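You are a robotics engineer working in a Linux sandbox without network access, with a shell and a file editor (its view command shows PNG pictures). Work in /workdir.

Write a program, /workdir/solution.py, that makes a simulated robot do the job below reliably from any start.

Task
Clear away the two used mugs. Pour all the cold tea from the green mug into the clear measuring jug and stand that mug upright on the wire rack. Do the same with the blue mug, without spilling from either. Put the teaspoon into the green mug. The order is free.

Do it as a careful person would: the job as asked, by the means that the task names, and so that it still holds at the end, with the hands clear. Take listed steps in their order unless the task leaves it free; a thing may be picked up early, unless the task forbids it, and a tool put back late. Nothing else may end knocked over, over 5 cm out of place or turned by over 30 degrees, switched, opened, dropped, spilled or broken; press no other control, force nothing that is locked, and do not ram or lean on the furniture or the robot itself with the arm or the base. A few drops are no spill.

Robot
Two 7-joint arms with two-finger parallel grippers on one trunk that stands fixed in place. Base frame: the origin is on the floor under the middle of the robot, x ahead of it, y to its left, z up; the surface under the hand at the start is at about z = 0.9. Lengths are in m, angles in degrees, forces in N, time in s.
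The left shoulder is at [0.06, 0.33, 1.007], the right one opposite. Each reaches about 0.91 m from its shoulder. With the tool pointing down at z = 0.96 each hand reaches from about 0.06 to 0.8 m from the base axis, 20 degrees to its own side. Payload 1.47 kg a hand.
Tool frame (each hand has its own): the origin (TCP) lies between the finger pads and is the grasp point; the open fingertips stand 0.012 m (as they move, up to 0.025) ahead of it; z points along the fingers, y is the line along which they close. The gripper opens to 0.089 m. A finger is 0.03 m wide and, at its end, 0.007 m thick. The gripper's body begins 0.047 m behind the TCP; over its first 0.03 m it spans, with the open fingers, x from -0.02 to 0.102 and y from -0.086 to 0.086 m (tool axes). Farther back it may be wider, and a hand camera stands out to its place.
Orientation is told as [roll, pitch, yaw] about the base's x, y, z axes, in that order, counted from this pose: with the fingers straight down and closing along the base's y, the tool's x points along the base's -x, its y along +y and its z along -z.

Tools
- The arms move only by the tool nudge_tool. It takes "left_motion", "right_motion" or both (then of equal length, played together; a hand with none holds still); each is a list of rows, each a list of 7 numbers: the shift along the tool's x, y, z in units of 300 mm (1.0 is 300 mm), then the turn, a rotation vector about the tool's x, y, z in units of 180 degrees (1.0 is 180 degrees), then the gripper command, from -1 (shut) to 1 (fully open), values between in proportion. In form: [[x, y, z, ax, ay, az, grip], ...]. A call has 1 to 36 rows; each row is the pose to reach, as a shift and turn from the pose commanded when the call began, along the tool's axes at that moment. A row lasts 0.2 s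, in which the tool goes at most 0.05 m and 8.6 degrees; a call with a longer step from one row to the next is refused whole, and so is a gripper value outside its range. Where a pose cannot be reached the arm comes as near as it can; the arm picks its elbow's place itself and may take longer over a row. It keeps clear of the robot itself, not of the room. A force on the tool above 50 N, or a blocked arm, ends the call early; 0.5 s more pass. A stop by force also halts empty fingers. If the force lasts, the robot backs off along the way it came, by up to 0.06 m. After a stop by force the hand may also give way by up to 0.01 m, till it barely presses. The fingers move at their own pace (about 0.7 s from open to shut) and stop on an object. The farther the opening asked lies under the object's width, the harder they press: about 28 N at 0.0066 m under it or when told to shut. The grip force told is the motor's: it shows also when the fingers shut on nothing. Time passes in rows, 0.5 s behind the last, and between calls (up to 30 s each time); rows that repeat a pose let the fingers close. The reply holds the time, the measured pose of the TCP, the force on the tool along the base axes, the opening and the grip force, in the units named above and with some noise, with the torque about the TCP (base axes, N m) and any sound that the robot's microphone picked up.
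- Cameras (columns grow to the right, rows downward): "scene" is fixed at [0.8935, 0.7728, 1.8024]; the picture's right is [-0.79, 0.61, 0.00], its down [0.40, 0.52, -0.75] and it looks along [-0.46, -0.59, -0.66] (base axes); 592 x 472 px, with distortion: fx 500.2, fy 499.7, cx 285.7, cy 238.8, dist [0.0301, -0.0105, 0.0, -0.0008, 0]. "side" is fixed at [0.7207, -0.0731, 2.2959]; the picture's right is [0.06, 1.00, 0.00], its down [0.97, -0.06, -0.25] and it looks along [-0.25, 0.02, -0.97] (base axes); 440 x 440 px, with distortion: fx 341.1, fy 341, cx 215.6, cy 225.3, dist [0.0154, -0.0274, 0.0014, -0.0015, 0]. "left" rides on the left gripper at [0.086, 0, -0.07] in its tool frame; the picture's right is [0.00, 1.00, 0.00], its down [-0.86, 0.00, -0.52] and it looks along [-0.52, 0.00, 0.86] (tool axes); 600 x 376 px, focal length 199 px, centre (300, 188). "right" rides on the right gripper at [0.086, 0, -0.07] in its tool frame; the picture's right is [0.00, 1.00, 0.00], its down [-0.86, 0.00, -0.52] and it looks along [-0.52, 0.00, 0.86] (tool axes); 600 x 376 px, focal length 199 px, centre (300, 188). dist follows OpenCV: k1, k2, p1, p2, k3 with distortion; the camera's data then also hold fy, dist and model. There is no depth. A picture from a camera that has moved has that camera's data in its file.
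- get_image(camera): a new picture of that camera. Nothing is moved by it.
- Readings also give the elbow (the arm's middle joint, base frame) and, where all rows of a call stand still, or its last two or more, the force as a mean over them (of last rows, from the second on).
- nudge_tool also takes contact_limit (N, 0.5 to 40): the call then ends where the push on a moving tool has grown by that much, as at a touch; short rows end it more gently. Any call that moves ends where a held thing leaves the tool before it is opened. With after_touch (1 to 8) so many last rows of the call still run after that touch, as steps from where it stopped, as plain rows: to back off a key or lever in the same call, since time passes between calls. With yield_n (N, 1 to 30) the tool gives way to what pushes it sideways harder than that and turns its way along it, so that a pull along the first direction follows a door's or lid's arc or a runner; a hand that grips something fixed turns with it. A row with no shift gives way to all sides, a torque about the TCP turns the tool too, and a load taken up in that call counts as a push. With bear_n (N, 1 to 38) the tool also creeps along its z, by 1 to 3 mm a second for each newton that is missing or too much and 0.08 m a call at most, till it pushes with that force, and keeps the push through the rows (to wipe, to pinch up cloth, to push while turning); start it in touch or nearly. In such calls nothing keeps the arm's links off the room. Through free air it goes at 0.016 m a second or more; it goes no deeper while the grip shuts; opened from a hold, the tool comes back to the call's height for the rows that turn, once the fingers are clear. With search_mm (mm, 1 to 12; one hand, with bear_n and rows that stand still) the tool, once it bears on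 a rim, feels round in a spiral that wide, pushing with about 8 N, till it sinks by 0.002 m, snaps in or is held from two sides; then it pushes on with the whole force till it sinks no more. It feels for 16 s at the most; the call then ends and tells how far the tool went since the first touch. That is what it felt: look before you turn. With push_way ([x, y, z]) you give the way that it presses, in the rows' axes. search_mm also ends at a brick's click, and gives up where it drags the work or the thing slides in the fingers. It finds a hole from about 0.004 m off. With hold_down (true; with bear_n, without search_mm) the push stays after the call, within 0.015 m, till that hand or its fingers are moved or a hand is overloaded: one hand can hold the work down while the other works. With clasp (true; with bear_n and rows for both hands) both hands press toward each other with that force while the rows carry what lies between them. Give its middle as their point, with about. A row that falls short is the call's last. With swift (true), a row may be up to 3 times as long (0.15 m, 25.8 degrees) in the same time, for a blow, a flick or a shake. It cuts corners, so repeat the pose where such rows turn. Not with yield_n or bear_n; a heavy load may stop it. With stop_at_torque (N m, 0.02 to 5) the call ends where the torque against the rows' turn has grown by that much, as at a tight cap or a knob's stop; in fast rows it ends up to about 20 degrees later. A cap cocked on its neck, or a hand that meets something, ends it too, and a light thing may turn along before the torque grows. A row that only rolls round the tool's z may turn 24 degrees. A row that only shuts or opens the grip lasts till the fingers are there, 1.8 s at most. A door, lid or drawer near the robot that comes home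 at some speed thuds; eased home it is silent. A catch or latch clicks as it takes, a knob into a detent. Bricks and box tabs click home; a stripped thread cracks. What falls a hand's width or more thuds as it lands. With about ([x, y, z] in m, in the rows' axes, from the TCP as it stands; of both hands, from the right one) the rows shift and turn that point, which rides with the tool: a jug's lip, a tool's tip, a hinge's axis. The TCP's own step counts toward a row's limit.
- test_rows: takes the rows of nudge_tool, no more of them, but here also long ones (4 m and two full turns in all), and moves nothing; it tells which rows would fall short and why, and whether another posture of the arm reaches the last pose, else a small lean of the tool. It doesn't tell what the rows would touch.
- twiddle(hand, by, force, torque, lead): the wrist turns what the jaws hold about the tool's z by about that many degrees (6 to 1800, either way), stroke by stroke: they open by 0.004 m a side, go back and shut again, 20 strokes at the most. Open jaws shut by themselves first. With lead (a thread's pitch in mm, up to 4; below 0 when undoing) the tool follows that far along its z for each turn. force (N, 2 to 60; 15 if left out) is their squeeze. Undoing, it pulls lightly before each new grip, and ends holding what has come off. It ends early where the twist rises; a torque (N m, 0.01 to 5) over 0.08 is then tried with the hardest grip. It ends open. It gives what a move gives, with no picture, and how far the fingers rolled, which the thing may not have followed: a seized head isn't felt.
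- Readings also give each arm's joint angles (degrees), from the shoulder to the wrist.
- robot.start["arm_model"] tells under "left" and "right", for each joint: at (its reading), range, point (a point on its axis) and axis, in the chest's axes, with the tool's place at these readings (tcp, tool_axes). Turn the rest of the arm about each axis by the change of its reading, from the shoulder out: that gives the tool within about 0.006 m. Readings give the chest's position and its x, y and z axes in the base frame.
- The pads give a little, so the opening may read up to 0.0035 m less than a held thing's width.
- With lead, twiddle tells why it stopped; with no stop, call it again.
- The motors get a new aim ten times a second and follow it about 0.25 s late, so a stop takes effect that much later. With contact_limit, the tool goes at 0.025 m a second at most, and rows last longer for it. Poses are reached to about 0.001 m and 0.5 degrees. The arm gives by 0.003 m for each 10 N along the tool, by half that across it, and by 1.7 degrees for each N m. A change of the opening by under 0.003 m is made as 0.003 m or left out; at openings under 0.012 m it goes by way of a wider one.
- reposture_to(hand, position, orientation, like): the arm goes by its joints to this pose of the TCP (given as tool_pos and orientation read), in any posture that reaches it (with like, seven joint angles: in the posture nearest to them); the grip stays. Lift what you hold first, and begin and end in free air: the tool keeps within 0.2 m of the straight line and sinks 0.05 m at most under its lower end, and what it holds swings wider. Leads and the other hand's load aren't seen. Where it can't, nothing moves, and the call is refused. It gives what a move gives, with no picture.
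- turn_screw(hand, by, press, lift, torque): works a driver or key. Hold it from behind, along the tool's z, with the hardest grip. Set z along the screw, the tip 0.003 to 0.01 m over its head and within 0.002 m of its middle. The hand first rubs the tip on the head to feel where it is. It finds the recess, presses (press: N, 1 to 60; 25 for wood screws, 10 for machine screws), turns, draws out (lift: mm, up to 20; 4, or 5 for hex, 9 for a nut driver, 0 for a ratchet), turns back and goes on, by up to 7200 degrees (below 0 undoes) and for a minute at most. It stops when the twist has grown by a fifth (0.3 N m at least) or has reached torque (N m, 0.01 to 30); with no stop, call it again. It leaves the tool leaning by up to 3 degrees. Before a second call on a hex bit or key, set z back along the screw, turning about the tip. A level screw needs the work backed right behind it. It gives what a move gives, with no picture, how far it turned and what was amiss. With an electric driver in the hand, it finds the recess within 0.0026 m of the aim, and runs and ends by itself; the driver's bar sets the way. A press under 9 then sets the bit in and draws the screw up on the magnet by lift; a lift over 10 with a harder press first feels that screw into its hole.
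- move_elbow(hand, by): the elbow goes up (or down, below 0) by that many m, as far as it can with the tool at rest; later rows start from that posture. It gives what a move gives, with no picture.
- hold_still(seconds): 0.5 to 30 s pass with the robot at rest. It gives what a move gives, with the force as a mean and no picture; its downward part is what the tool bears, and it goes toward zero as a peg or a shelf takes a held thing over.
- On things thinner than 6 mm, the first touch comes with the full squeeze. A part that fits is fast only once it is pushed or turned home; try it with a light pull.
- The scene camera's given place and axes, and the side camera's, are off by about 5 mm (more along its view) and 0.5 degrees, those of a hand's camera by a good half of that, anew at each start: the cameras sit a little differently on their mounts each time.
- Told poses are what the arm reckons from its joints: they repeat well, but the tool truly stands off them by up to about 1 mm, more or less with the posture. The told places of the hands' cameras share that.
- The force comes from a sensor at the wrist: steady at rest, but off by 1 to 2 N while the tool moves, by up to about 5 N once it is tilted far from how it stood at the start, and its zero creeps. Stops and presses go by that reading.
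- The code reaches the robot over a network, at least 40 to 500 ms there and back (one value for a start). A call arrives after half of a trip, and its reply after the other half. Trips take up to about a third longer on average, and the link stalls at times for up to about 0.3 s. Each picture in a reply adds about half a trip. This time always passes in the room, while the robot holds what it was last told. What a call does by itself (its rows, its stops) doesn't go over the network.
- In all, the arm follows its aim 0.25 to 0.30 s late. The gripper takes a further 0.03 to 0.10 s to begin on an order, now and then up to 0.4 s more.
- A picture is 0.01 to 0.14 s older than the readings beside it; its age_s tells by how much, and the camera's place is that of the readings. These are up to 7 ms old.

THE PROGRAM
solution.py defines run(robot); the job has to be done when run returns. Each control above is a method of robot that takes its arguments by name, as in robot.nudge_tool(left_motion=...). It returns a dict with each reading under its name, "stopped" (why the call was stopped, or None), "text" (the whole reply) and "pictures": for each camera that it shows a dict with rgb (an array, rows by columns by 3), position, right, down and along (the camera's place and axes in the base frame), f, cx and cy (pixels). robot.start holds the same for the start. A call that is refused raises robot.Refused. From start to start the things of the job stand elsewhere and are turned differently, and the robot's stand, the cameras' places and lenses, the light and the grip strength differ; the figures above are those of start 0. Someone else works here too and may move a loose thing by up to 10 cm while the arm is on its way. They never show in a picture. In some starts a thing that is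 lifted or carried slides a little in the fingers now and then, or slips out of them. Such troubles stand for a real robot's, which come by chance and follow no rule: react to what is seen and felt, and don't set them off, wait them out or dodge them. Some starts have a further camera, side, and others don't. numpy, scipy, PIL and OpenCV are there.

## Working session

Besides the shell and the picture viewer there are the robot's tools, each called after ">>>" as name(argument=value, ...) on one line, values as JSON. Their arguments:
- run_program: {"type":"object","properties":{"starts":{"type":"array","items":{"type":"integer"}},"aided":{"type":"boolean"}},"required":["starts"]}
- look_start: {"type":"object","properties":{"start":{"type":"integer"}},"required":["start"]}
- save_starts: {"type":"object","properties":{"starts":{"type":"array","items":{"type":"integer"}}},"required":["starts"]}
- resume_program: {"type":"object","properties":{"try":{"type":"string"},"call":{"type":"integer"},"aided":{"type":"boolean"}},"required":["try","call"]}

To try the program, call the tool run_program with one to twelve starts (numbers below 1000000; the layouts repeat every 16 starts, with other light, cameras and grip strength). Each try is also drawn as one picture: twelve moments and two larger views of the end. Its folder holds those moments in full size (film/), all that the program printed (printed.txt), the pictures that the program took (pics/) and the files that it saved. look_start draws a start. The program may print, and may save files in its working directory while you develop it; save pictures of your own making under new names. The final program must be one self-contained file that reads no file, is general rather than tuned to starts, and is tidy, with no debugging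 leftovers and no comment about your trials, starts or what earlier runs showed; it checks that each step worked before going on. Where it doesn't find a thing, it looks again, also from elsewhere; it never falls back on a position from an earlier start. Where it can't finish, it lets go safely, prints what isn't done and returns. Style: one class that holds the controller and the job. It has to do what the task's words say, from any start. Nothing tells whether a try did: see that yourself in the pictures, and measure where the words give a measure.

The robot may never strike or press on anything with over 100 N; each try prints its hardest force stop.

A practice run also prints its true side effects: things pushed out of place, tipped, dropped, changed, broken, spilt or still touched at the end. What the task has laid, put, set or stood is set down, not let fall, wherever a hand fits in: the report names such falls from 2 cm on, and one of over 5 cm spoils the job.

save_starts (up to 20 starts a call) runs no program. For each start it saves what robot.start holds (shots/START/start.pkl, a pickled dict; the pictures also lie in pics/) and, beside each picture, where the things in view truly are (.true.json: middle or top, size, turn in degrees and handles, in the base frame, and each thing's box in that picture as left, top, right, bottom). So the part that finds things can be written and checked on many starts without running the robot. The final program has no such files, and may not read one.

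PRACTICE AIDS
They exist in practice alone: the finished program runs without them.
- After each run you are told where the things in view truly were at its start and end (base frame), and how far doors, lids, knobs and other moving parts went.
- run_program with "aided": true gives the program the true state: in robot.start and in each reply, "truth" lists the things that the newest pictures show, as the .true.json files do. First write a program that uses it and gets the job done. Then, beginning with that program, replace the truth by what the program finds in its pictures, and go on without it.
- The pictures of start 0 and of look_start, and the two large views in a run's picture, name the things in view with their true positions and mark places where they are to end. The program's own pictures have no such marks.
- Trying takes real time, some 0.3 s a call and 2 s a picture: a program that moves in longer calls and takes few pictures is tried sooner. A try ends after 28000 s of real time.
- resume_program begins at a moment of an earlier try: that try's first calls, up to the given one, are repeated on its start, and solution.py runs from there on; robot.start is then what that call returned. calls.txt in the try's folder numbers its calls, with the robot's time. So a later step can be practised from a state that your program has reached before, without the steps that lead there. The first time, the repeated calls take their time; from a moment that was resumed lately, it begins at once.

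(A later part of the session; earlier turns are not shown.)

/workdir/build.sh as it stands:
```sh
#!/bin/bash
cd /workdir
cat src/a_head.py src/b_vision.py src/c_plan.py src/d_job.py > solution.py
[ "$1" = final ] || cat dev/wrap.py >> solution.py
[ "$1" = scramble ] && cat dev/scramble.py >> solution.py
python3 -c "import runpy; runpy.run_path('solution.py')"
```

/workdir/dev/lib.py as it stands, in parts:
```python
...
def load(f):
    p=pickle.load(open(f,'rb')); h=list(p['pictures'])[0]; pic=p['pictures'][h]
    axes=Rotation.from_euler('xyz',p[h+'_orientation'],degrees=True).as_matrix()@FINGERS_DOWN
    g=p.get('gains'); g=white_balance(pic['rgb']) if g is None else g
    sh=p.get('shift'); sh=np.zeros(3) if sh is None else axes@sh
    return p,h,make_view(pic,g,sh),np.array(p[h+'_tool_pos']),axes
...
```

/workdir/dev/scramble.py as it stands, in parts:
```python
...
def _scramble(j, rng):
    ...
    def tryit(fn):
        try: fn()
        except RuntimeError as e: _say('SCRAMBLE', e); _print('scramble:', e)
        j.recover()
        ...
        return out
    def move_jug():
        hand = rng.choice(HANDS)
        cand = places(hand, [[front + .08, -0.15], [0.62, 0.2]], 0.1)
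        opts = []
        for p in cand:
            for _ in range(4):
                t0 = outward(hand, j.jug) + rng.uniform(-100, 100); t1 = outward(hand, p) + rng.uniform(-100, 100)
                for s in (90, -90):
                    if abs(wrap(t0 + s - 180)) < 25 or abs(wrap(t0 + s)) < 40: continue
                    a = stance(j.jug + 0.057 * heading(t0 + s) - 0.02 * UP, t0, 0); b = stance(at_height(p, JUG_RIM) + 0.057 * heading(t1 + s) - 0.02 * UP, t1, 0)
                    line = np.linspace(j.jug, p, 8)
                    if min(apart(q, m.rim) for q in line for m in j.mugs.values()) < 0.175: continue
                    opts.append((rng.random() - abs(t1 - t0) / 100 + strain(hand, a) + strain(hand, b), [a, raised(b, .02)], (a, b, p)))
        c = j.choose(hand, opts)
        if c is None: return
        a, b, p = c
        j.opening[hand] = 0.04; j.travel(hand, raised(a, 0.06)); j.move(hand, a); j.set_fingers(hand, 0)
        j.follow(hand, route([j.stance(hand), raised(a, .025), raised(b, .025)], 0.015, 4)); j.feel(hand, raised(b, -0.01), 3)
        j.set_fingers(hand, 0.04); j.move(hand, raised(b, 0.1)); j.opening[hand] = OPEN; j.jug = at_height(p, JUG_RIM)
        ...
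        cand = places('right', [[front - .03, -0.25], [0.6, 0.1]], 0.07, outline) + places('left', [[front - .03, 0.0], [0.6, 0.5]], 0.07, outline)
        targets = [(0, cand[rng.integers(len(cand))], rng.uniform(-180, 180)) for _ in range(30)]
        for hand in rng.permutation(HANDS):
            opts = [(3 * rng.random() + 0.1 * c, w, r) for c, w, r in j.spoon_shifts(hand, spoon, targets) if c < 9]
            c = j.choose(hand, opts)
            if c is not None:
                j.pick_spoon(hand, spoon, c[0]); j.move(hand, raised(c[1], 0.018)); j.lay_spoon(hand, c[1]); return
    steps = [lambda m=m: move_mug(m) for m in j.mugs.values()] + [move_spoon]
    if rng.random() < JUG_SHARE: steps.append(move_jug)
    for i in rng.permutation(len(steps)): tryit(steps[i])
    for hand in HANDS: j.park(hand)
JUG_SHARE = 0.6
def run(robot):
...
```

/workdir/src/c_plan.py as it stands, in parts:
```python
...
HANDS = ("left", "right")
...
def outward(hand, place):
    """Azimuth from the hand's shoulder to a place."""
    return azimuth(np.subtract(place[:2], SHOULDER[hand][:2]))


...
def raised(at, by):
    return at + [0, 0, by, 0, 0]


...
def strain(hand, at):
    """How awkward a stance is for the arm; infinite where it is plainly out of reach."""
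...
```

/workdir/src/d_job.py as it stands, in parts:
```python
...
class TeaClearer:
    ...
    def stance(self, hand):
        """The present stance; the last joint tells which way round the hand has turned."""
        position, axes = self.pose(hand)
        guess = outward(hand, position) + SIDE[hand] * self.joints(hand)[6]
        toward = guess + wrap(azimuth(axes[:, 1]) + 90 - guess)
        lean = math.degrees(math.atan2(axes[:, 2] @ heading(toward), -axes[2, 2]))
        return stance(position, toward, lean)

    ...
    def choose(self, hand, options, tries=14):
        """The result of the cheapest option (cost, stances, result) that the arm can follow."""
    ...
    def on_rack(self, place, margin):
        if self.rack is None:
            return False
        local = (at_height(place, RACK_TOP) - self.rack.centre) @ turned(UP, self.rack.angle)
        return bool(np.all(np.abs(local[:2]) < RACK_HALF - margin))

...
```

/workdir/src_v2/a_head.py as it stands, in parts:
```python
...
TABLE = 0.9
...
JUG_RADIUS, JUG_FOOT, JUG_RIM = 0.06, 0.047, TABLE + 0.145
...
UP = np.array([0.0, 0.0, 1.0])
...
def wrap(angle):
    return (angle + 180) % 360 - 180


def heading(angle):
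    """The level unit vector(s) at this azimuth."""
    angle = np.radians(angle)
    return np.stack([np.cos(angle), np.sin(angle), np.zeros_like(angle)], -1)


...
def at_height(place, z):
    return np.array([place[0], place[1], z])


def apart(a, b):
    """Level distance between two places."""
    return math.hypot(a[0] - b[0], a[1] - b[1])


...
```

>>> run_program(starts=[32,33,34,37,38,41], aided=true)

```text
start 32: the program ran to its end; ended at 521 s after 271 calls; force stops 0; side effects: none; picture: runs/014_start32/film.png
truly, at the start (base frame, m): mug middle [0.403, 0.49, 0.947], turned 137.0 degrees; measuring jug middle [0.665, 0.02, 0.972], turned 0.0 degrees; rack top [0.538, -0.573, 0.918], turned 90.0 degrees; mug middle [0.477, -0.102, 0.947], turned 90.0 degrees; teaspoon middle [0.487, 0.141, 0.906], turned -167.0 degrees
truly, at the end (base frame, m): mug middle [0.564, -0.471, 0.965], turned 27.0 degrees; measuring jug middle [0.665, 0.02, 0.972], turned 0.0 degrees; rack top [0.538, -0.573, 0.918], turned 90.0 degrees; mug middle [0.563, -0.648, 0.965], turned -33.0 degrees; teaspoon middle [0.536, -0.493, 0.986], turned 42.0 degrees; cooling rack middle [0.538, -0.573, 0.909], turned 90.0 degrees
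truly, parts that move: top drawer slides from 0 (shut) to 475 (open) mm: 0 at the start, 0 to 0 on the way, 0 at the end; second drawer slides from 0 (shut) to 475 (open) mm: 0 at the start, 0 to 0 on the way, 0 at the end; right cupboard drawer slides from 0 (shut) to 475 (open) mm: 0 at the start, 0 to 0 on the way, 0 at the end; kitchen scale tare button slides from 0 (shut) to 2 (open) mm: -0 at the start, -0 to -0 on the way, -0 at the end
Trouble: the green mug has slid too far in the fingers
Trouble: the green mug slipped out of the right hand
Done.

start 33: the program ran to its end; ended at 430 s after 235 calls; force stops 0; side effects: none; picture: runs/014_start33/film.png
truly, at the start (base frame, m): mug middle [0.465, 0.337, 0.947], turned -19.0 degrees; measuring jug middle [0.665, 0.07, 0.972], turned 0.0 degrees; rack top [0.5, -0.35, 0.918], turned -90.0 degrees; mug middle [0.396, -0.066, 0.947], turned 168.0 degrees; teaspoon middle [0.521, 0.078, 0.906], turned 73.0 degrees
truly, at the end (base frame, m): mug middle [0.495, -0.229, 0.965], turned -28.0 degrees; measuring jug middle [0.665, 0.07, 0.972], turned 0.0 degrees; rack top [0.5, -0.35, 0.918], turned -90.0 degrees; mug middle [0.511, -0.339, 0.965], turned -81.0 degrees; teaspoon middle [0.463, -0.23, 0.986], turned 30.0 degrees
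truly, parts that move: top drawer slides from 0 (shut) to 475 (open) mm: 0 at the start, 0 to 0 on the way, 0 at the end; kettle switch turns from 0 (shut) to 14 (open) degrees: 0 at the start, 0 to 0 on the way, 0 at the end
Trouble: the grip on the teaspoon failed
Done.

start 34: the program ran to its end; ended at 444 s after 234 calls; force stops 0; side effects: none; picture: runs/014_start34/film.png
truly, at the start (base frame, m): mug middle [0.356, 0.403, 0.947], turned -179.0 degrees; measuring jug middle [0.615, 0.07, 0.972], turned 0.0 degrees; rack top [0.45, -0.35, 0.918], turned -90.0 degrees; mug middle [0.455, -0.044, 0.947], turned 76.0 degrees; teaspoon middle [0.393, 0.13, 0.906], turned -142.0 degrees
truly, at the end (base frame, m): mug middle [0.416, -0.213, 0.965], turned 145.0 degrees; measuring jug middle [0.615, 0.07, 0.972], turned 0.0 degrees; rack top [0.45, -0.35, 0.918], turned -90.0 degrees; mug middle [0.461, -0.36, 0.965], turned -87.0 degrees; teaspoon middle [0.418, -0.232, 0.984], turned 31.0 degrees
truly, parts that move: top drawer slides from 0 (shut) to 475 (open) mm: 0 at the start, 0 to 0 on the way, 0 at the end
Done.

start 37: the program ran to its end; ended at 480 s after 242 calls; force stops 0; side effects: none; picture: runs/014_start37/film.png
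truly, at the start (base frame, m): mug middle [0.393, 0.42, 0.947], turned 174.0 degrees; measuring jug middle [0.665, 0.07, 0.972], turned 0.0 degrees; rack top [0.488, -0.523, 0.918], turned 72.0 degrees; mug middle [0.476, -0.117, 0.947], turned -21.0 degrees; teaspoon middle [0.552, 0.224, 0.906], turned 89.0 degrees
truly, at the end (base frame, m): mug middle [0.518, -0.43, 0.965], turned 129.0 degrees; measuring jug middle [0.665, 0.07, 0.972], turned 0.0 degrees; rack top [0.488, -0.523, 0.918], turned 72.0 degrees; mug middle [0.488, -0.61, 0.965], turned -51.0 degrees; teaspoon middle [0.51, -0.449, 0.986], turned 16.0 degrees; cooling rack middle [0.488, -0.523, 0.909], turned 72.0 degrees
truly, parts that move: top drawer slides from 0 (shut) to 475 (open) mm: 0 at the start, 0 to 0 on the way, 0 at the end; kettle switch turns from 0 (shut) to 14 (open) degrees: 0 at the start, 0 to 0 on the way, 0 at the end; right cupboard drawer slides from 0 (shut) to 475 (open) mm: 0 at the start, 0 to 0 on the way, 0 at the end; kitchen scale tare button slides from 0 (shut) to 2 (open) mm: -0 at the start, -0 to -0 on the way, -0 at the end
scramble: the blue mug has slid too far in the fingers
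Done.

start 38: the program ran to its end; ended at 461 s after 234 calls; force stops 0; side effects: none; picture: runs/014_start38/film.png
truly, at the start (base frame, m): mug middle [0.403, 0.468, 0.947], turned 28.0 degrees; measuring jug middle [0.615, 0.02, 0.972], turned 0.0 degrees; rack top [0.449, -0.604, 0.918], turned 67.0 degrees; mug middle [0.414, -0.12, 0.947], turned -86.0 degrees; teaspoon middle [0.361, -0.002, 0.906], turned -157.0 degrees
truly, at the end (base frame, m): mug middle [0.496, -0.536, 0.965], turned -65.0 degrees; measuring jug middle [0.615, 0.02, 0.972], turned 0.0 degrees; rack top [0.449, -0.604, 0.918], turned 67.0 degrees; mug middle [0.442, -0.684, 0.965], turned -53.0 degrees; teaspoon middle [0.472, -0.513, 0.986], turned -24.0 degrees; cooling rack middle [0.449, -0.604, 0.909], turned 67.0 degrees
truly, parts that move: top drawer slides from 0 (shut) to 475 (open) mm: 0 at the start, 0 to 0 on the way, 0 at the end; second drawer slides from 0 (shut) to 475 (open) mm: 0 at the start, 0 to 0 on the way, 0 at the end; right cupboard drawer slides from 0 (shut) to 475 (open) mm: 0 at the start, 0 to 0 on the way, 0 at the end; kitchen scale tare button slides from 0 (shut) to 2 (open) mm: -0 at the start, -0 to -0 on the way, -0 at the end; left middle cupboard door turns from 0 (shut) to 108 (open) degrees: 0 at the start, 0 to 0 on the way, 0 at the end
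Done.

start 41: the program ran to its end; ended at 482 s after 230 calls; force stops 0; side effects: none; picture: runs/014_start41/film.png
truly, at the start (base frame, m): mug middle [0.384, 0.348, 0.947], turned 147.0 degrees; measuring jug middle [0.615, 0.02, 0.972], turned 0.0 degrees; rack top [0.426, -0.505, 0.918], turned 97.0 degrees; mug middle [0.453, -0.063, 0.947], turned 76.0 degrees; teaspoon middle [0.335, 0.183, 0.906], turned -99.0 degrees
truly, at the end (base frame, m): mug middle [0.42, -0.395, 0.965], turned 115.0 degrees; measuring jug middle [0.615, 0.02, 0.972], turned 0.0 degrees; rack top [0.426, -0.505, 0.918], turned 97.0 degrees; mug middle [0.453, -0.572, 0.965], turned -3.0 degrees; teaspoon middle [0.409, -0.407, 0.986], turned -12.0 degrees; cooling rack middle [0.426, -0.505, 0.909], turned 97.0 degrees
truly, parts that move: top drawer slides from 0 (shut) to 475 (open) mm: 0 at the start, 0 to 0 on the way, 0 at the end; second drawer slides from 0 (shut) to 475 (open) mm: 0 at the start, 0 to 0 on the way, 0 at the end; right cupboard drawer slides from 0 (shut) to 475 (open) mm: 0 at the start, 0 to 0 on the way, 0 at the end; kettle switch turns from 0 (shut) to 14 (open) degrees: 0 at the start, 0 to 0 on the way, 0 at the end
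Done.
```

```bash
cd /workdir; grep -h SCRAMBLED runs/014_*/log.txt | sed "s/'//g; s/(rack[^)]*)//; s/(cooling[^)]*)//" | cut -c1-260; grep -B9 -A5 "PRINT Trouble" runs/014_start32/log.txt | cut -c1-230; echo; grep -B7 -A2 "SCRAMBLE the" runs/014_start37/log.txt | cut -c1-230
```

```text
SCRAMBLED 98 [(mug, [0.437, 0.041, 0.947], 127.0), (measuring jug, [0.665, 0.02, 0.972], 0.0), , (mug, [0.461, 0.378, 0.947], 49.0), (teaspoon, [0.465, 0.225, 0.906], 152.0), ]
SCRAMBLED 92 [(mug, [0.568, 0.489, 0.947], 51.0), (measuring jug, [0.665, 0.07, 0.972], 0.0), , (mug, [0.436, 0.181, 0.947], -115.0), (teaspoon, [0.521, 0.078, 0.906], 73.0)]
SCRAMBLED 104 [(mug, [0.379, -0.031, 0.947], -169.0), (measuring jug, [0.615, 0.07, 0.972], 0.0), , (mug, [0.471, 0.253, 0.947], 1.0), (teaspoon, [0.444, 0.085, 0.906], -102.0)]
SCRAMBLED 105 [(mug, [0.515, 0.469, 0.947], -163.0), (measuring jug, [0.665, 0.07, 0.972], 0.0), , (mug, [0.476, -0.115, 0.947], -18.0), (teaspoon, [0.436, 0.086, 0.906], -59.0), ]
SCRAMBLED 88 [(mug, [0.445, 0.082, 0.947], -3.0), (measuring jug, [0.615, 0.02, 0.972], 0.0), , (mug, [0.389, 0.348, 0.947], -120.0), (teaspoon, [0.361, -0.002, 0.906], -157.0), ]
SCRAMBLED 110 [(mug, [0.493, 0.163, 0.947], -160.0), (measuring jug, [0.615, 0.02, 0.972], 0.0), , (mug, [0.379, -0.24, 0.947], -56.0), (teaspoon, [0.47, 0.421, 0.906], -35.0), ]
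       find_handle 126.0
172 331.2 right pick_mug<clear_mug [0.4479, 0.0264, 1.0213] q [46, -4, -15, 124, 53, 50, -95] F [0.3, -0.2, 0.0] w 0.0889  
173 334.4 right feel<pick_mug<clear_mug [0.4483, 0.0267, 0.9766] q [46, 0, -15, 126, 58, 46, -101] F [0.2, -0.5, -0.3] w 0.0889  
174   shot 58 right pick_mug<clear_mug 
       fit_seat [[0.4485, 0.0265, 0.9946], -0.0]
175 336.7 right set_fingers<pick_mug<clear_mug [0.4488, 0.0263, 0.9769] q [46, 0, -15, 126, 58, 47, -101] F [-0.9, -0.3, -0.1] w 0.079  
176 338.1 right pick_mug<clear_mug [0.4491, 0.026, 1.0063] q [45, -3, -15, 124, 55, 49, -97] F [1.5, -0.1, -0.5] w 0.0794  
177   shot 59 right pick_mug<clear_mug 
       fit_seat [[0.4495, 0.0243, 0.9948], -0.1]
PRINT Trouble: the green mug has slid too far in the fingers
178 339.9 right set_mug_down<put_back<recover [0.4481, 0.0278, 1.0063] q [45, -3, -15, 124, 55, 49, -97] F [1.2, -1.5, -0.3] w 0.0794  
179 341.4 right feel<set_mug_down<put_back [0.4481, 0.0277, 1.0063] q [45, -3, -15, 124, 55, 49, -97] F [0.7, -0.6, -2.0] w 0.0794 stopped in row 4 (right hand): TOUCH 
180 342.6 right set_fingers<let_go<set_mug_down [0.4477, 0.0284, 1.0061] q [45, -3, -14, 124, 55, 49, -97] F [0.3, -0.4, -0.1] w 0.0889  
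181 344.4 right let_go<set_mug_down<put_back [0.4469, 0.0283, 1.1003] q [44, -8, -14, 116, 46, 57, -84] F [0.2, -0.3, -0.5] w 0.0889  
182 347.1 right travel<hover_over<locate_mug [0.4489, 0.0268, 1.15] q [25, -21, 16, 127, 12, 28, -8] F [-0.2, 0.6, -0.6] w 0.0889  
--
187 352.5 right pick_mug<clear_mug [0.4496, 0.0255, 1.0211] q [45, -4, -15, 124, 54, 50, -95] F [0.1, -0.5, -0.3] w 0.0889  
188 355.7 right feel<pick_mug<clear_mug [0.4495, 0.0257, 0.9762] q [45, 0, -14, 126, 59, 47, -102] F [0.2, -0.5, -0.4] w 0.0889  
189   shot 62 right pick_mug<clear_mug 
       fit_seat [[0.449, 0.0257, 0.9954], -0.0]
190 357.9 right set_fingers<pick_mug<clear_mug [0.4496, 0.0259, 0.9771] q [45, -1, -14, 126, 59, 46, -102] F [-0.8, -0.7, 2.4] w 0.079  
191 359.2 right pick_mug<clear_mug [0.4487, 0.0252, 1.005] q [44, -3, -14, 125, 55, 49, -97] F [0.2, -0.2, -4.2] w 0.079  
192   shot 63 right pick_mug<clear_mug [('mug', [0.438, 0.041, 0.975], 126.0, 1)]
       fit_seat [[0.4489, 0.0258, 1.0222], -0.016]
193 361.6 right travel<peer<pour [0.4492, 0.0253, 1.1182] q [42, -8, -13, 113, 45, 60, -82] F [0.2, -0.2, -0.5] w 0.0 stopped in row 5 (right hand): the held thing left the tool 
PRINT Trouble: the green mug slipped out of the right hand
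194 362.8 right set_fingers<let_go<recover [0.4493, 0.0251, 1.1183] q [42, -8, -13, 113, 45, 60, -82] F [0.3, -0.3, -0.5] w 0.0141  
195 364.2 right let_go<recover [0.4492, 0.0251, 1.1183] q [42, -8, -13, 113, 44, 60, -81] F [0.3, -0.3, -0.3] w 0.0141  
196 366.8 right travel<hover_over<locate_mug [0.4494, 0.0253, 1.1504] q [25, -21, 16, 128, 13, 28, -10] F [-0.3, 0.4, -0.3] w 0.0889  
197   shot 64 right hover_over<locate_mug<clear_mug 
       fit_rim [[0.4562, 0.0178, 0.995], 0.037, 0.5417]

31 63.5 right feel<pick_mug [0.4595, -0.1097, 0.976] q [-32, -49, 72, 148, 27, 22, 33] F [1.8, 1.0, 0.6] w 0.0887  
32   shot 14 right pick_mug 
       fit_seat [[0.4602, -0.1099, 0.9965], -0.0]
33 66.0 right set_fingers<pick_mug [0.4594, -0.1096, 0.9764] q [-32, -49, 71, 148, 27, 22, 33] F [1.6, 0.9, 0.6] w 0.0792  
34 68.0 right pick_mug [0.4599, -0.1104, 1.0078] q [-30, -50, 66, 146, 26, 26, 31] F [0.4, -1.1, 4.0] w 0.0792  
35   shot 15 right pick_mug 
       fit_seat [[0.4547, -0.1091, 0.9938], 0.9912]
SCRAMBLE the blue mug has slid too far in the fingers
36 70.1 right set_mug_down<put_back<recover [0.4645, -0.1104, 1.0077] q [-31, -50, 67, 146, 26, 25, 31] F [-0.7, 1.2, 2.1] w 0.0792  
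37 71.5 right feel<set_mug_down<put_back [0.4642, -0.1103, 1.0077] q [-31, -50, 67, 146, 26, 25, 31] F [1.2, 1.3, 1.5] w 0.0792 stopped in row 3 (right hand): TOUCH 
```

```bash
cd /workdir && grep -B9 -A14 "PRINT Trouble" runs/014_start33/log.txt | grep "spoon" | cut -c1-200 | head -14; python3 - <<'E'
s=open('dev/scramble.py').read()
a=s.index("    def move_jug():"); b=s.index("        c = j.choose(hand, opts)\n        if c is None: return")
s=s[:a]+'''    def move_jug():
        for hand in rng.permutation(HANDS):
            opts = []
            for _ in range(400):
                p = np.array([rng.uniform(front + .06, j.jug[0] - 0.09), rng.uniform(-0.15, 0.2), TABLE])
                t0 = outward(hand, j.jug) + rng.uniform(-110, 110); t1 = outward(hand, p) + rng.uniform(-110, 110); s = rng.choice([90, -90])
                if abs(wrap(t0 + s - 180)) < 25 or abs(wrap(t0 + s)) < 40 or j.on_rack(p, -0.11): continue
                a = stance(j.jug + 0.057 * heading(t0 + s) - 0.02 * UP, t0, 0); b = stance(at_height(p, JUG_RIM) + 0.057 * heading(t1 + s) - 0.02 * UP, t1, 0)
                mid = stance(at_height(p, JUG_RIM) + 0.057 * heading(t0 + s) + 0.005 * UP, t0, 0)
                if min(apart(q, m.rim) for q in np.linspace(j.jug, p, 8) for m in j.mugs.values()) < 0.17 or apart(p, spoon[0]) < 0.135: continue
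                opts.append((rng.random() - abs(t1 - t0) / 60 + .2 * (strain(hand, a) + strain(hand, b)), [a, mid, raised(b, .02)], (a, mid, b, p)))
            c = j.choose(hand, opts)
            if c is not None: break
'''+s[b:].replace("        c = j.choose(hand, opts)\n        if c is None: return\n        a, b, p = c","        if c is None: return\n        a, mid, b, p = c",1).replace("raised(a, .025), raised(b, .025)]","raised(a, .025), mid, raised(b, .025)]")
s=s.replace("    if rng.random() < JUG_SHARE: steps.append(move_jug)\n","    if rng.random() < JUG_SHARE: tryit(move_jug)\n").replace("JUG_SHARE = 0.6","JUG_SHARE = 1.0")
open('dev/scramble.py','w').write(s)
E
./build.sh scramble
```

```text
181 330.1 right travel<pick_spoon<turn_spoon [0.5156, 0.0761, 0.9977] q [-80, -10, 125, 125, 40, 6, -32] F [0.4, 0.7, -0.3] w 0.0296  
182   shot 64 right pick_spoon<turn_spoon<stow_spoon 
       find_spoon [0.8017, [0.521, 0.077, 0.906], 72.0]
       find_spoon [0.8, [0.521, 0.078, 0.906], 72.0]
183 333.2 right pick_spoon<turn_spoon<stow_spoon [0.5168, 0.0759, 0.9466] q [-101, -15, 148, 122, 68, 1, -58] F [0.5, 1.1, -0.4] w 0.0296  
184 336.4 right feel<pick_spoon<turn_spoon [0.5169, 0.0765, 0.9283] q [-97, -19, 145, 120, 85, 2, -73] F [0.6, 0.7, 0.0] w 0.0296 stopped in row 13 (right hand): TOUCH 
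185 337.7 right pick_spoon<turn_spoon<stow_spoon [0.5168, 0.0765, 0.9293] q [-97, -19, 145, 120, 85, 2, -72] F [0.5, 0.6, -0.3] w 0.0296  
186 338.9 right set_fingers<pick_spoon<turn_spoon [0.5168, 0.0766, 0.9293] q [-97, -19, 145, 120, 85, 2, -72] F [0.3, 0.5, -0.4] w 0.0  
PRINT Trouble: the grip on the teaspoon failed
190   shot 65 right hover_over<locate_mug<stow_spoon 
191 346.5 right travel<views<locate_spoon [0.3999, -0.0396, 1.2395] q [-20, -51, 39, 120, 39, 58, -13] F [-0.3, 0.5, -0.3] w 0.0888  
192   shot 66 right views<locate_spoon<stow_spoon 
       find_spoon [0.7737, [0.563, 0.141, 0.906], 60.0]
193 349.6 right travel<peer<locate_spoon [0.5191, 0.1, 1.1491] q [-51, -18, 86, 106, 35, 33, -23] F [0.4, 0.6, -0.2] w 0.0888  
```

>>> run_program(starts=[35,36,39,40,43,44,45,47], aided=true)

```text
start 35: the program ran to its end; ended at 417 s after 230 calls; force stops 0; side effects: jug was pushed out of place; picture: runs/015_start35/film.png
truly, at the start (base frame, m): mug middle [0.402, 0.42, 0.947], turned -94.0 degrees; measuring jug middle [0.665, 0.07, 0.972], turned 0.0 degrees; rack top [0.479, -0.345, 0.918], turned 86.0 degrees; mug middle [0.444, -0.01, 0.947], turned 82.0 degrees; teaspoon middle [0.373, 0.171, 0.906], turned -95.0 degrees
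truly, at the end (base frame, m): mug middle [0.487, -0.238, 0.965], turned 121.0 degrees; measuring jug middle [0.531, 0.131, 0.972], turned -107.0 degrees; rack top [0.479, -0.345, 0.918], turned 86.0 degrees; mug middle [0.5, -0.409, 0.965], turned 21.0 degrees; teaspoon middle [0.457, 0.281, 0.906], turned -164.0 degrees
truly, parts that move: top drawer slides from 0 (shut) to 475 (open) mm: 0 at the start, 0 to 0 on the way, 0 at the end; second drawer slides from 0 (shut) to 475 (open) mm: 0 at the start, 0 to 0 on the way, 0 at the end; kettle switch turns from 0 (shut) to 14 (open) degrees: 0 at the start, 0 to 0 on the way, 0 at the end; right cupboard drawer slides from 0 (shut) to 475 (open) mm: 0 at the start, 0 to 0 on the way, 0 at the end
Trouble: neither hand has a way to the teaspoon
Trouble: neither hand has a way to the teaspoon
Trouble: neither hand has a way to the teaspoon
Trouble: neither hand has a way to the teaspoon
Not done: the teaspoon is not in the green mug

start 36: the program ran to its end; ended at 513 s after 247 calls; force stops 0; side effects: jug was pushed out of place; picture: runs/015_start36/film.png
truly, at the start (base frame, m): mug middle [0.435, 0.266, 0.947], turned 123.0 degrees; measuring jug middle [0.615, -0.03, 0.972], turned 0.0 degrees; rack top [0.43, -0.429, 0.918], turned -83.0 degrees; mug middle [0.361, -0.067, 0.947], turned 62.0 degrees; teaspoon middle [0.419, 0.106, 0.906], turned 158.0 degrees
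truly, at the end (base frame, m): mug middle [0.436, -0.553, 0.965], turned 176.0 degrees; measuring jug middle [0.525, -0.087, 0.972], turned 23.0 degrees; rack top [0.43, -0.429, 0.918], turned -83.0 degrees; mug middle [0.438, -0.378, 0.965], turned -87.0 degrees; teaspoon middle [0.438, -0.546, 0.986], turned -30.0 degrees; cooling rack middle [0.43, -0.429, 0.909], turned -83.0 degrees
truly, parts that move: top drawer slides from 0 (shut) to 475 (open) mm: 0 at the start, 0 to 0 on the way, 0 at the end; kettle switch turns from 0 (shut) to 14 (open) degrees: 0 at the start, 0 to 0 on the way, 0 at the end; right cupboard drawer slides from 0 (shut) to 475 (open) mm: 0 at the start, 0 to 0 on the way, 0 at the end
scramble: the right hand stopped in row 4 (right hand): the held thing left the tool; the commanded pose is now the measured one
Done.

start 39: the program ran to its end; ended at 407 s after 226 calls; force stops 0; side effects: none; picture: runs/015_start39/film.png
truly, at the start (base frame, m): mug middle [0.486, 0.206, 0.947], turned 38.0 degrees; measuring jug middle [0.715, 0.02, 0.972], turned 0.0 degrees; rack top [0.512, -0.422, 0.918], turned 92.0 degrees; mug middle [0.513, -0.127, 0.947], turned -179.0 degrees; teaspoon middle [0.467, 0.051, 0.906], turned 147.0 degrees
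truly, at the end (base frame, m): mug middle [0.534, -0.31, 0.965], turned -53.0 degrees; measuring jug middle [0.715, 0.02, 0.972], turned 0.0 degrees; rack top [0.512, -0.422, 0.918], turned 92.0 degrees; mug middle [0.513, -0.487, 0.965], turned 161.0 degrees; teaspoon middle [0.505, -0.297, 0.986], turned 6.0 degrees
truly, parts that move: top drawer slides from 0 (shut) to 475 (open) mm: 0 at the start, 0 to 0 on the way, 0 at the end; second drawer slides from 0 (shut) to 475 (open) mm: 0 at the start, 0 to 0 on the way, 0 at the end; left middle cupboard door turns from 0 (shut) to 108 (open) degrees: 0 at the start, 0 to 0 on the way, 0 at the end; right cupboard drawer slides from 0 (shut) to 475 (open) mm: 0 at the start, 0 to 0 on the way, 0 at the end; kettle switch turns from 0 (shut) to 14 (open) degrees: 0 at the start, 0 to 0 on the way, 0 at the end
scramble: the blue mug has slid too far in the fingers
Done.

start 40: the program ran to its end; ended at 708 s after 354 calls; force stops 0; side effects: mug tipped; spilled 59 ml or g; jug was pushed out of place; mug was dropped, not set down; something was spilt; picture: runs/015_start40/film.png
truly, at the start (base frame, m): mug middle [0.375, 0.392, 0.947], turned -14.0 degrees; measuring jug middle [0.615, 0.02, 0.972], turned 0.0 degrees; rack top [0.451, -0.435, 0.918], turned 87.0 degrees; mug middle [0.466, -0.143, 0.947], turned 36.0 degrees; teaspoon middle [0.392, 0.035, 0.906], turned -13.0 degrees; cooling rack middle [0.451, -0.435, 0.909], turned 87.0 degrees
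truly, at the end (base frame, m): mug middle [0.475, -0.36, 0.965], turned -55.0 degrees; measuring jug middle [0.497, 0.135, 0.972], turned 86.0 degrees; rack top [0.451, -0.435, 0.918], turned 87.0 degrees; mug middle [0.49, -0.008, 0.956], turned 72.0 degrees; teaspoon middle [0.387, 0.059, 0.906], turned 121.0 degrees; cooling rack middle [0.451, -0.435, 0.909], turned 87.0 degrees
truly, parts that move: top drawer slides from 0 (shut) to 475 (open) mm: 0 at the start, 0 to 0 on the way, 0 at the end
Trouble: the blue mug slipped out of the right hand
Trouble: the blue mug was not found standing
Trouble: the blue mug was not found standing
Trouble: the blue mug was not found standing
Trouble: the blue mug was not found standing
Trouble: neither hand has a way to the teaspoon
Trouble: neither hand has a way to the teaspoon
Trouble: neither hand has a way to the teaspoon
Trouble: neither hand has a way to the teaspoon
Not done: the blue mug is not emptied; the teaspoon is not in the green mug

start 43: the program ran to its end; ended at 405 s after 235 calls; force stops 0; side effects: none; picture: runs/015_start43/film.png
truly, at the start (base frame, m): mug middle [0.4, 0.15, 0.947], turned 9.0 degrees; measuring jug middle [0.665, 0.02, 0.972], turned 0.0 degrees; rack top [0.546, -0.569, 0.918], turned 85.0 degrees; mug middle [0.469, -0.179, 0.947], turned 103.0 degrees; teaspoon middle [0.457, 0.003, 0.906], turned 49.0 degrees
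truly, at the end (base frame, m): mug middle [0.574, -0.492, 0.965], turned -38.0 degrees; measuring jug middle [0.665, 0.02, 0.972], turned 0.0 degrees; rack top [0.546, -0.569, 0.918], turned 85.0 degrees; mug middle [0.559, -0.65, 0.965], turned -37.0 degrees; teaspoon middle [0.547, -0.493, 0.986], turned 43.0 degrees; cooling rack middle [0.546, -0.569, 0.909], turned 85.0 degrees
truly, parts that move: top drawer slides from 0 (shut) to 475 (open) mm: 0 at the start, 0 to 0 on the way, 0 at the end; kettle switch turns from 0 (shut) to 14 (open) degrees: 0 at the start, 0 to 0 on the way, 0 at the end; right cupboard drawer slides from 0 (shut) to 475 (open) mm: 0 at the start, 0 to 0 on the way, 0 at the end; kitchen scale tare button slides from 0 (shut) to 2 (open) mm: -0 at the start, -0 to -0 on the way, -0 at the end
scramble: the left hand fell short of its goal
Done.

start 44: the program ran to its end; ended at 440 s after 228 calls; force stops 0; side effects: none; picture: runs/015_start44/film.png
truly, at the start (base frame, m): mug middle [0.423, 0.437, 0.947], turned 3.0 degrees; measuring jug middle [0.665, 0.02, 0.972], turned 0.0 degrees; rack top [0.476, -0.412, 0.918], turned 90.0 degrees; mug middle [0.493, -0.073, 0.947], turned 77.0 degrees; teaspoon middle [0.495, 0.142, 0.906], turned 49.0 degrees
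truly, at the end (base frame, m): mug middle [0.507, -0.538, 0.965], turned 1.0 degrees; measuring jug middle [0.665, 0.02, 0.972], turned 0.0 degrees; rack top [0.476, -0.412, 0.918], turned 90.0 degrees; mug middle [0.488, -0.358, 0.965], turned -78.0 degrees; teaspoon middle [0.472, -0.531, 0.986], turned -26.0 degrees; cooling rack middle [0.476, -0.412, 0.909], turned 90.0 degrees
truly, parts that move: top drawer slides from 0 (shut) to 475 (open) mm: 0 at the start, 0 to 0 on the way, 0 at the end; second drawer slides from 0 (shut) to 475 (open) mm: 0 at the start, 0 to 0 on the way, 0 at the end; right cupboard drawer slides from 0 (shut) to 475 (open) mm: 0 at the start, 0 to 0 on the way, 0 at the end
Done.

start 45: the program ran to its end; ended at 485 s after 221 calls; force stops 0; side effects: jug was pushed out of place; picture: runs/015_start45/film.png
truly, at the start (base frame, m): mug middle [0.413, 0.301, 0.947], turned 76.0 degrees; measuring jug middle [0.615, 0.02, 0.972], turned 0.0 degrees; rack top [0.45, -0.4, 0.918], turned -90.0 degrees; mug middle [0.414, -0.084, 0.947], turned 11.0 degrees; teaspoon middle [0.381, 0.065, 0.906], turned 54.0 degrees
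truly, at the end (base frame, m): mug middle [0.457, -0.294, 0.965], turned 100.0 degrees; measuring jug middle [0.495, 0.153, 0.972], turned 95.0 degrees; rack top [0.45, -0.4, 0.918], turned -90.0 degrees; mug middle [0.473, -0.452, 0.965], turned 41.0 degrees; teaspoon middle [0.452, -0.313, 0.981], turned 16.0 degrees; cooling rack middle [0.45, -0.4, 0.909], turned -90.0 degrees
truly, parts that move: top drawer slides from 0 (shut) to 475 (open) mm: 0 at the start, 0 to 0 on the way, 0 at the end; kettle switch turns from 0 (shut) to 14 (open) degrees: 0 at the start, 0 to 0 on the way, 0 at the end; right cupboard drawer slides from 0 (shut) to 475 (open) mm: 0 at the start, 0 to 0 on the way, 0 at the end
Done.

start 47: the program ran to its end; ended at 441 s after 254 calls; force stops 0; side effects: none; picture: runs/015_start47/film.png
truly, at the start (base frame, m): mug middle [0.417, 0.409, 0.947], turned -155.0 degrees; measuring jug middle [0.665, 0.02, 0.972], turned 0.0 degrees; rack top [0.452, -0.583, 0.918], turned -90.0 degrees; mug middle [0.441, -0.104, 0.947], turned 59.0 degrees; teaspoon middle [0.415, 0.131, 0.906], turned -163.0 degrees
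truly, at the end (base frame, m): mug middle [0.464, -0.478, 0.965], turned 92.0 degrees; measuring jug middle [0.724, 0.008, 0.972], turned 2.0 degrees; rack top [0.452, -0.583, 0.918], turned -90.0 degrees; mug middle [0.48, -0.667, 0.965], turned -38.0 degrees; teaspoon middle [0.446, -0.489, 0.986], turned -22.0 degrees; cooling rack middle [0.452, -0.583, 0.909], turned -90.0 degrees
truly, parts that move: top drawer slides from 0 (shut) to 475 (open) mm: 0 at the start, 0 to 0 on the way, 0 at the end; right cupboard drawer slides from 0 (shut) to 475 (open) mm: 0 at the start, 0 to 0 on the way, 0 at the end; kitchen scale tare button slides from 0 (shut) to 2 (open) mm: -0 at the start, -0 to -0 on the way, -0 at the end
scramble: the right hand fell short of its goal
Trouble: the green mug has slid too far in the fingers
Trouble: the teaspoon slipped out of the left hand
Done.
```

```bash
cd /workdir; grep -B8 -A1 -m1 "PRINT Trouble" runs/015_start40/log.txt | cut -c1-230;  grep -B4 -m1 "PRINT Trouble" runs/015_start47/log.txt | cut -c1-230; grep -B4 -m1 "SCRAMBLE the" runs/015_start39/log.txt | cut -c1-230; grep -B3 -m1 "SCRAMBLE the" runs/015_start4[37]/log.txt | cut -c1-230; grep -B7 -m1 "neither" runs/015_start35/log.txt runs/015_start40/log.txt | cut -c1-230; python3 - <<'E'
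import glob,pickle
from PIL import Image, ImageDraw
out=[sorted(glob.glob(f'runs/015_start{s}/shot_*peer-locate_spoon*.pkl'))[-1] for s in (35,40)]
W=600;H=W*376//600;cols=2
im=Image.new('RGB',(W*cols,H))
for j,f in enumerate(out):
    p=Image.fromarray(list(pickle.load(open(f,'rb'))['pictures'].values())[0]['rgb']); ImageDraw.Draw(p).text((3,3),f[5:50],fill=(255,255,0)); im.paste(p,((j%cols)*W,(j//cols)*H))
im.save('dev/t.png')
E
```

```text
129 241.7 right feel<pick_mug<clear_mug [0.5912, -0.0271, 0.9754] q [-82, -51, 88, 118, 101, 65, -87] F [-0.1, 0.5, -0.2] w 0.0888  
130   shot 40 right pick_mug<clear_mug 
       fit_seat [[0.5908, -0.0276, 0.9901], -0.3166]
131 243.9 right set_fingers<pick_mug<clear_mug [0.5913, -0.0272, 0.9761] q [-82, -51, 88, 118, 101, 65, -87] F [-0.7, 2.0, -0.1] w 0.0792  
132 245.4 right pick_mug<clear_mug [0.5909, -0.0266, 1.0057] q [-80, -50, 84, 116, 97, 66, -84] F [-0.2, 0.4, -4.3] w 0.0792  
133   shot 41 right pick_mug<clear_mug [('mug', [0.607, -0.024, 0.977], 13.0, 1)]
       fit_seat [[0.5919, -0.0278, 1.0249], 0.9616]
134 248.2 right travel<peer<pour [0.5588, -0.0271, 1.1544] q [-73, -47, 66, 107, 83, 77, -68] F [-0.1, 0.4, -0.5] w 0.0 stopped in row 7 (right hand): the held thing left the tool ['heard: thud']
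PRINT Trouble: the blue mug slipped out of the right hand
135 249.4 right set_fingers<let_go<recover [0.559, -0.0272, 1.1546] q [-73, -47, 66, 107, 83, 77, -68] F [-0.2, 0.4, -0.3] w 0.0141  
165 285.1 right set_fingers<pick_mug<clear_mug [0.4459, -0.2256, 0.9761] q [-31, -47, 61, 151, -1, 35, 67] F [0.2, 0.8, 0.1] w 0.0787  
166 286.3 right pick_mug<clear_mug [0.4452, -0.2265, 1.0054] q [-29, -48, 56, 148, -1, 40, 65] F [0.2, 1.1, -2.9] w 0.0787  
167   shot 51 right pick_mug<clear_mug 
       fit_seat [[0.4482, -0.2298, 0.9949], 1.09]
PRINT Trouble: the green mug has slid too far in the fingers
89 150.2 right set_fingers<pick_mug [0.5314, -0.1252, 0.9762] q [-40, -22, 70, 146, 33, 1, -4] F [0.7, -0.2, 0.5] w 0.0789  
90 151.4 right pick_mug [0.5316, -0.1245, 1.0053] q [-34, -25, 63, 143, 34, 7, -5] F [0.4, -0.3, -2.2] w 0.0792  
91   shot 31 right pick_mug 
       fit_seat [[0.535, -0.1233, 0.9954], 0.3955]
SCRAMBLE the blue mug has slid too far in the fingers
runs/015_start43/log.txt-15 29.5 right park<make_way<choose [0.281, -0.6207, 1.2603] q [-26, -51, -15, 126, -17, 59, 7] F [0.2, 0.4, 0.4] w 0.0889  
runs/015_start43/log.txt-16   test every row is in reach
runs/015_start43/log.txt-17 34.2 left travel [0.5971, 0.0003, 1.101] q [22, 50, 42, 24, -34, 110, -24] F [0.0, -0.2, -0.4] w 0.04  
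runs/015_start43/log.txt:SCRAMBLE the left hand fell short of its goal
--
runs/015_start47/log.txt-23 52.3 right feel [0.5112, 0.1083, 1.0146] q [26, 36, 30, 63, -17, 85, 33] F [0.0, 0.0, 0.0] w 0.0  
runs/015_start47/log.txt-24 53.5 right set_fingers [0.5112, 0.1083, 1.0147] q [26, 36, 30, 63, -17, 85, 33] F [-0.2, 0.1, 0.0] w 0.04  
runs/015_start47/log.txt-25 55.0 right  [0.5101, 0.1079, 1.1021] q [39, 50, 26, 21, -21, 110, 29] F [-0.1, 0.0, 0.3] w 0.04  
runs/015_start47/log.txt:SCRAMBLE the right hand fell short of its goal
runs/015_start35/log.txt-201 367.4 right travel<views<locate_spoon [0.3988, -0.0405, 1.2404] q [10, -38, 24, 122, 10, 48, 8] F [-0.6, 0.5, 0.3] w 0.0889  
runs/015_start35/log.txt-202   shot 62 right views<locate_spoon<stow_spoon 
runs/015_start35/log.txt-       find_spoon [0.701, [0.459, 0.283, 0.906], 192.0]
runs/015_start35/log.txt-203 370.9 right travel<peer<locate_spoon [0.4251, 0.233, 1.1505] q [16, 11, 44, 98, -14, 30, 9] F [-0.5, 0.3, 0.1] w 0.0889  
runs/015_start35/log.txt-204   shot 63 right peer<locate_spoon<stow_spoon 
runs/015_start35/log.txt-       find_spoon [0.7969, [0.458, 0.28, 0.906], 192.0]
runs/015_start35/log.txt-       find_spoon [0.8117, [0.458, 0.28, 0.906], 194.0]
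runs/015_start35/log.txt:PRINT Trouble: neither hand has a way to the teaspoon
--
runs/015_start40/log.txt-329 666.2 right travel<views<locate_spoon [0.3991, -0.0403, 1.2408] q [9, -38, 25, 122, 10, 48, 6] F [1.0, -0.3, -0.4] w 0.0888  
runs/015_start40/log.txt-330   shot 114 right views<locate_spoon<stow_spoon 
runs/015_start40/log.txt-       find_spoon [0.8386, [0.385, 0.063, 0.906], 120.0]
runs/015_start40/log.txt-331 669.3 right travel<peer<locate_spoon [0.3467, 0.0164, 1.1494] q [30, -38, 17, 139, 22, 34, -16] F [1.0, -0.3, -0.7] w 0.0888  
runs/015_start40/log.txt-332   shot 115 right peer<locate_spoon<stow_spoon 
runs/015_start40/log.txt-       find_spoon [0.8377, [0.388, 0.06, 0.906], 120.0]
runs/015_start40/log.txt-       find_spoon [0.7825, [0.388, 0.06, 0.906], 122.0]
runs/015_start40/log.txt:PRINT Trouble: neither hand has a way to the teaspoon
```

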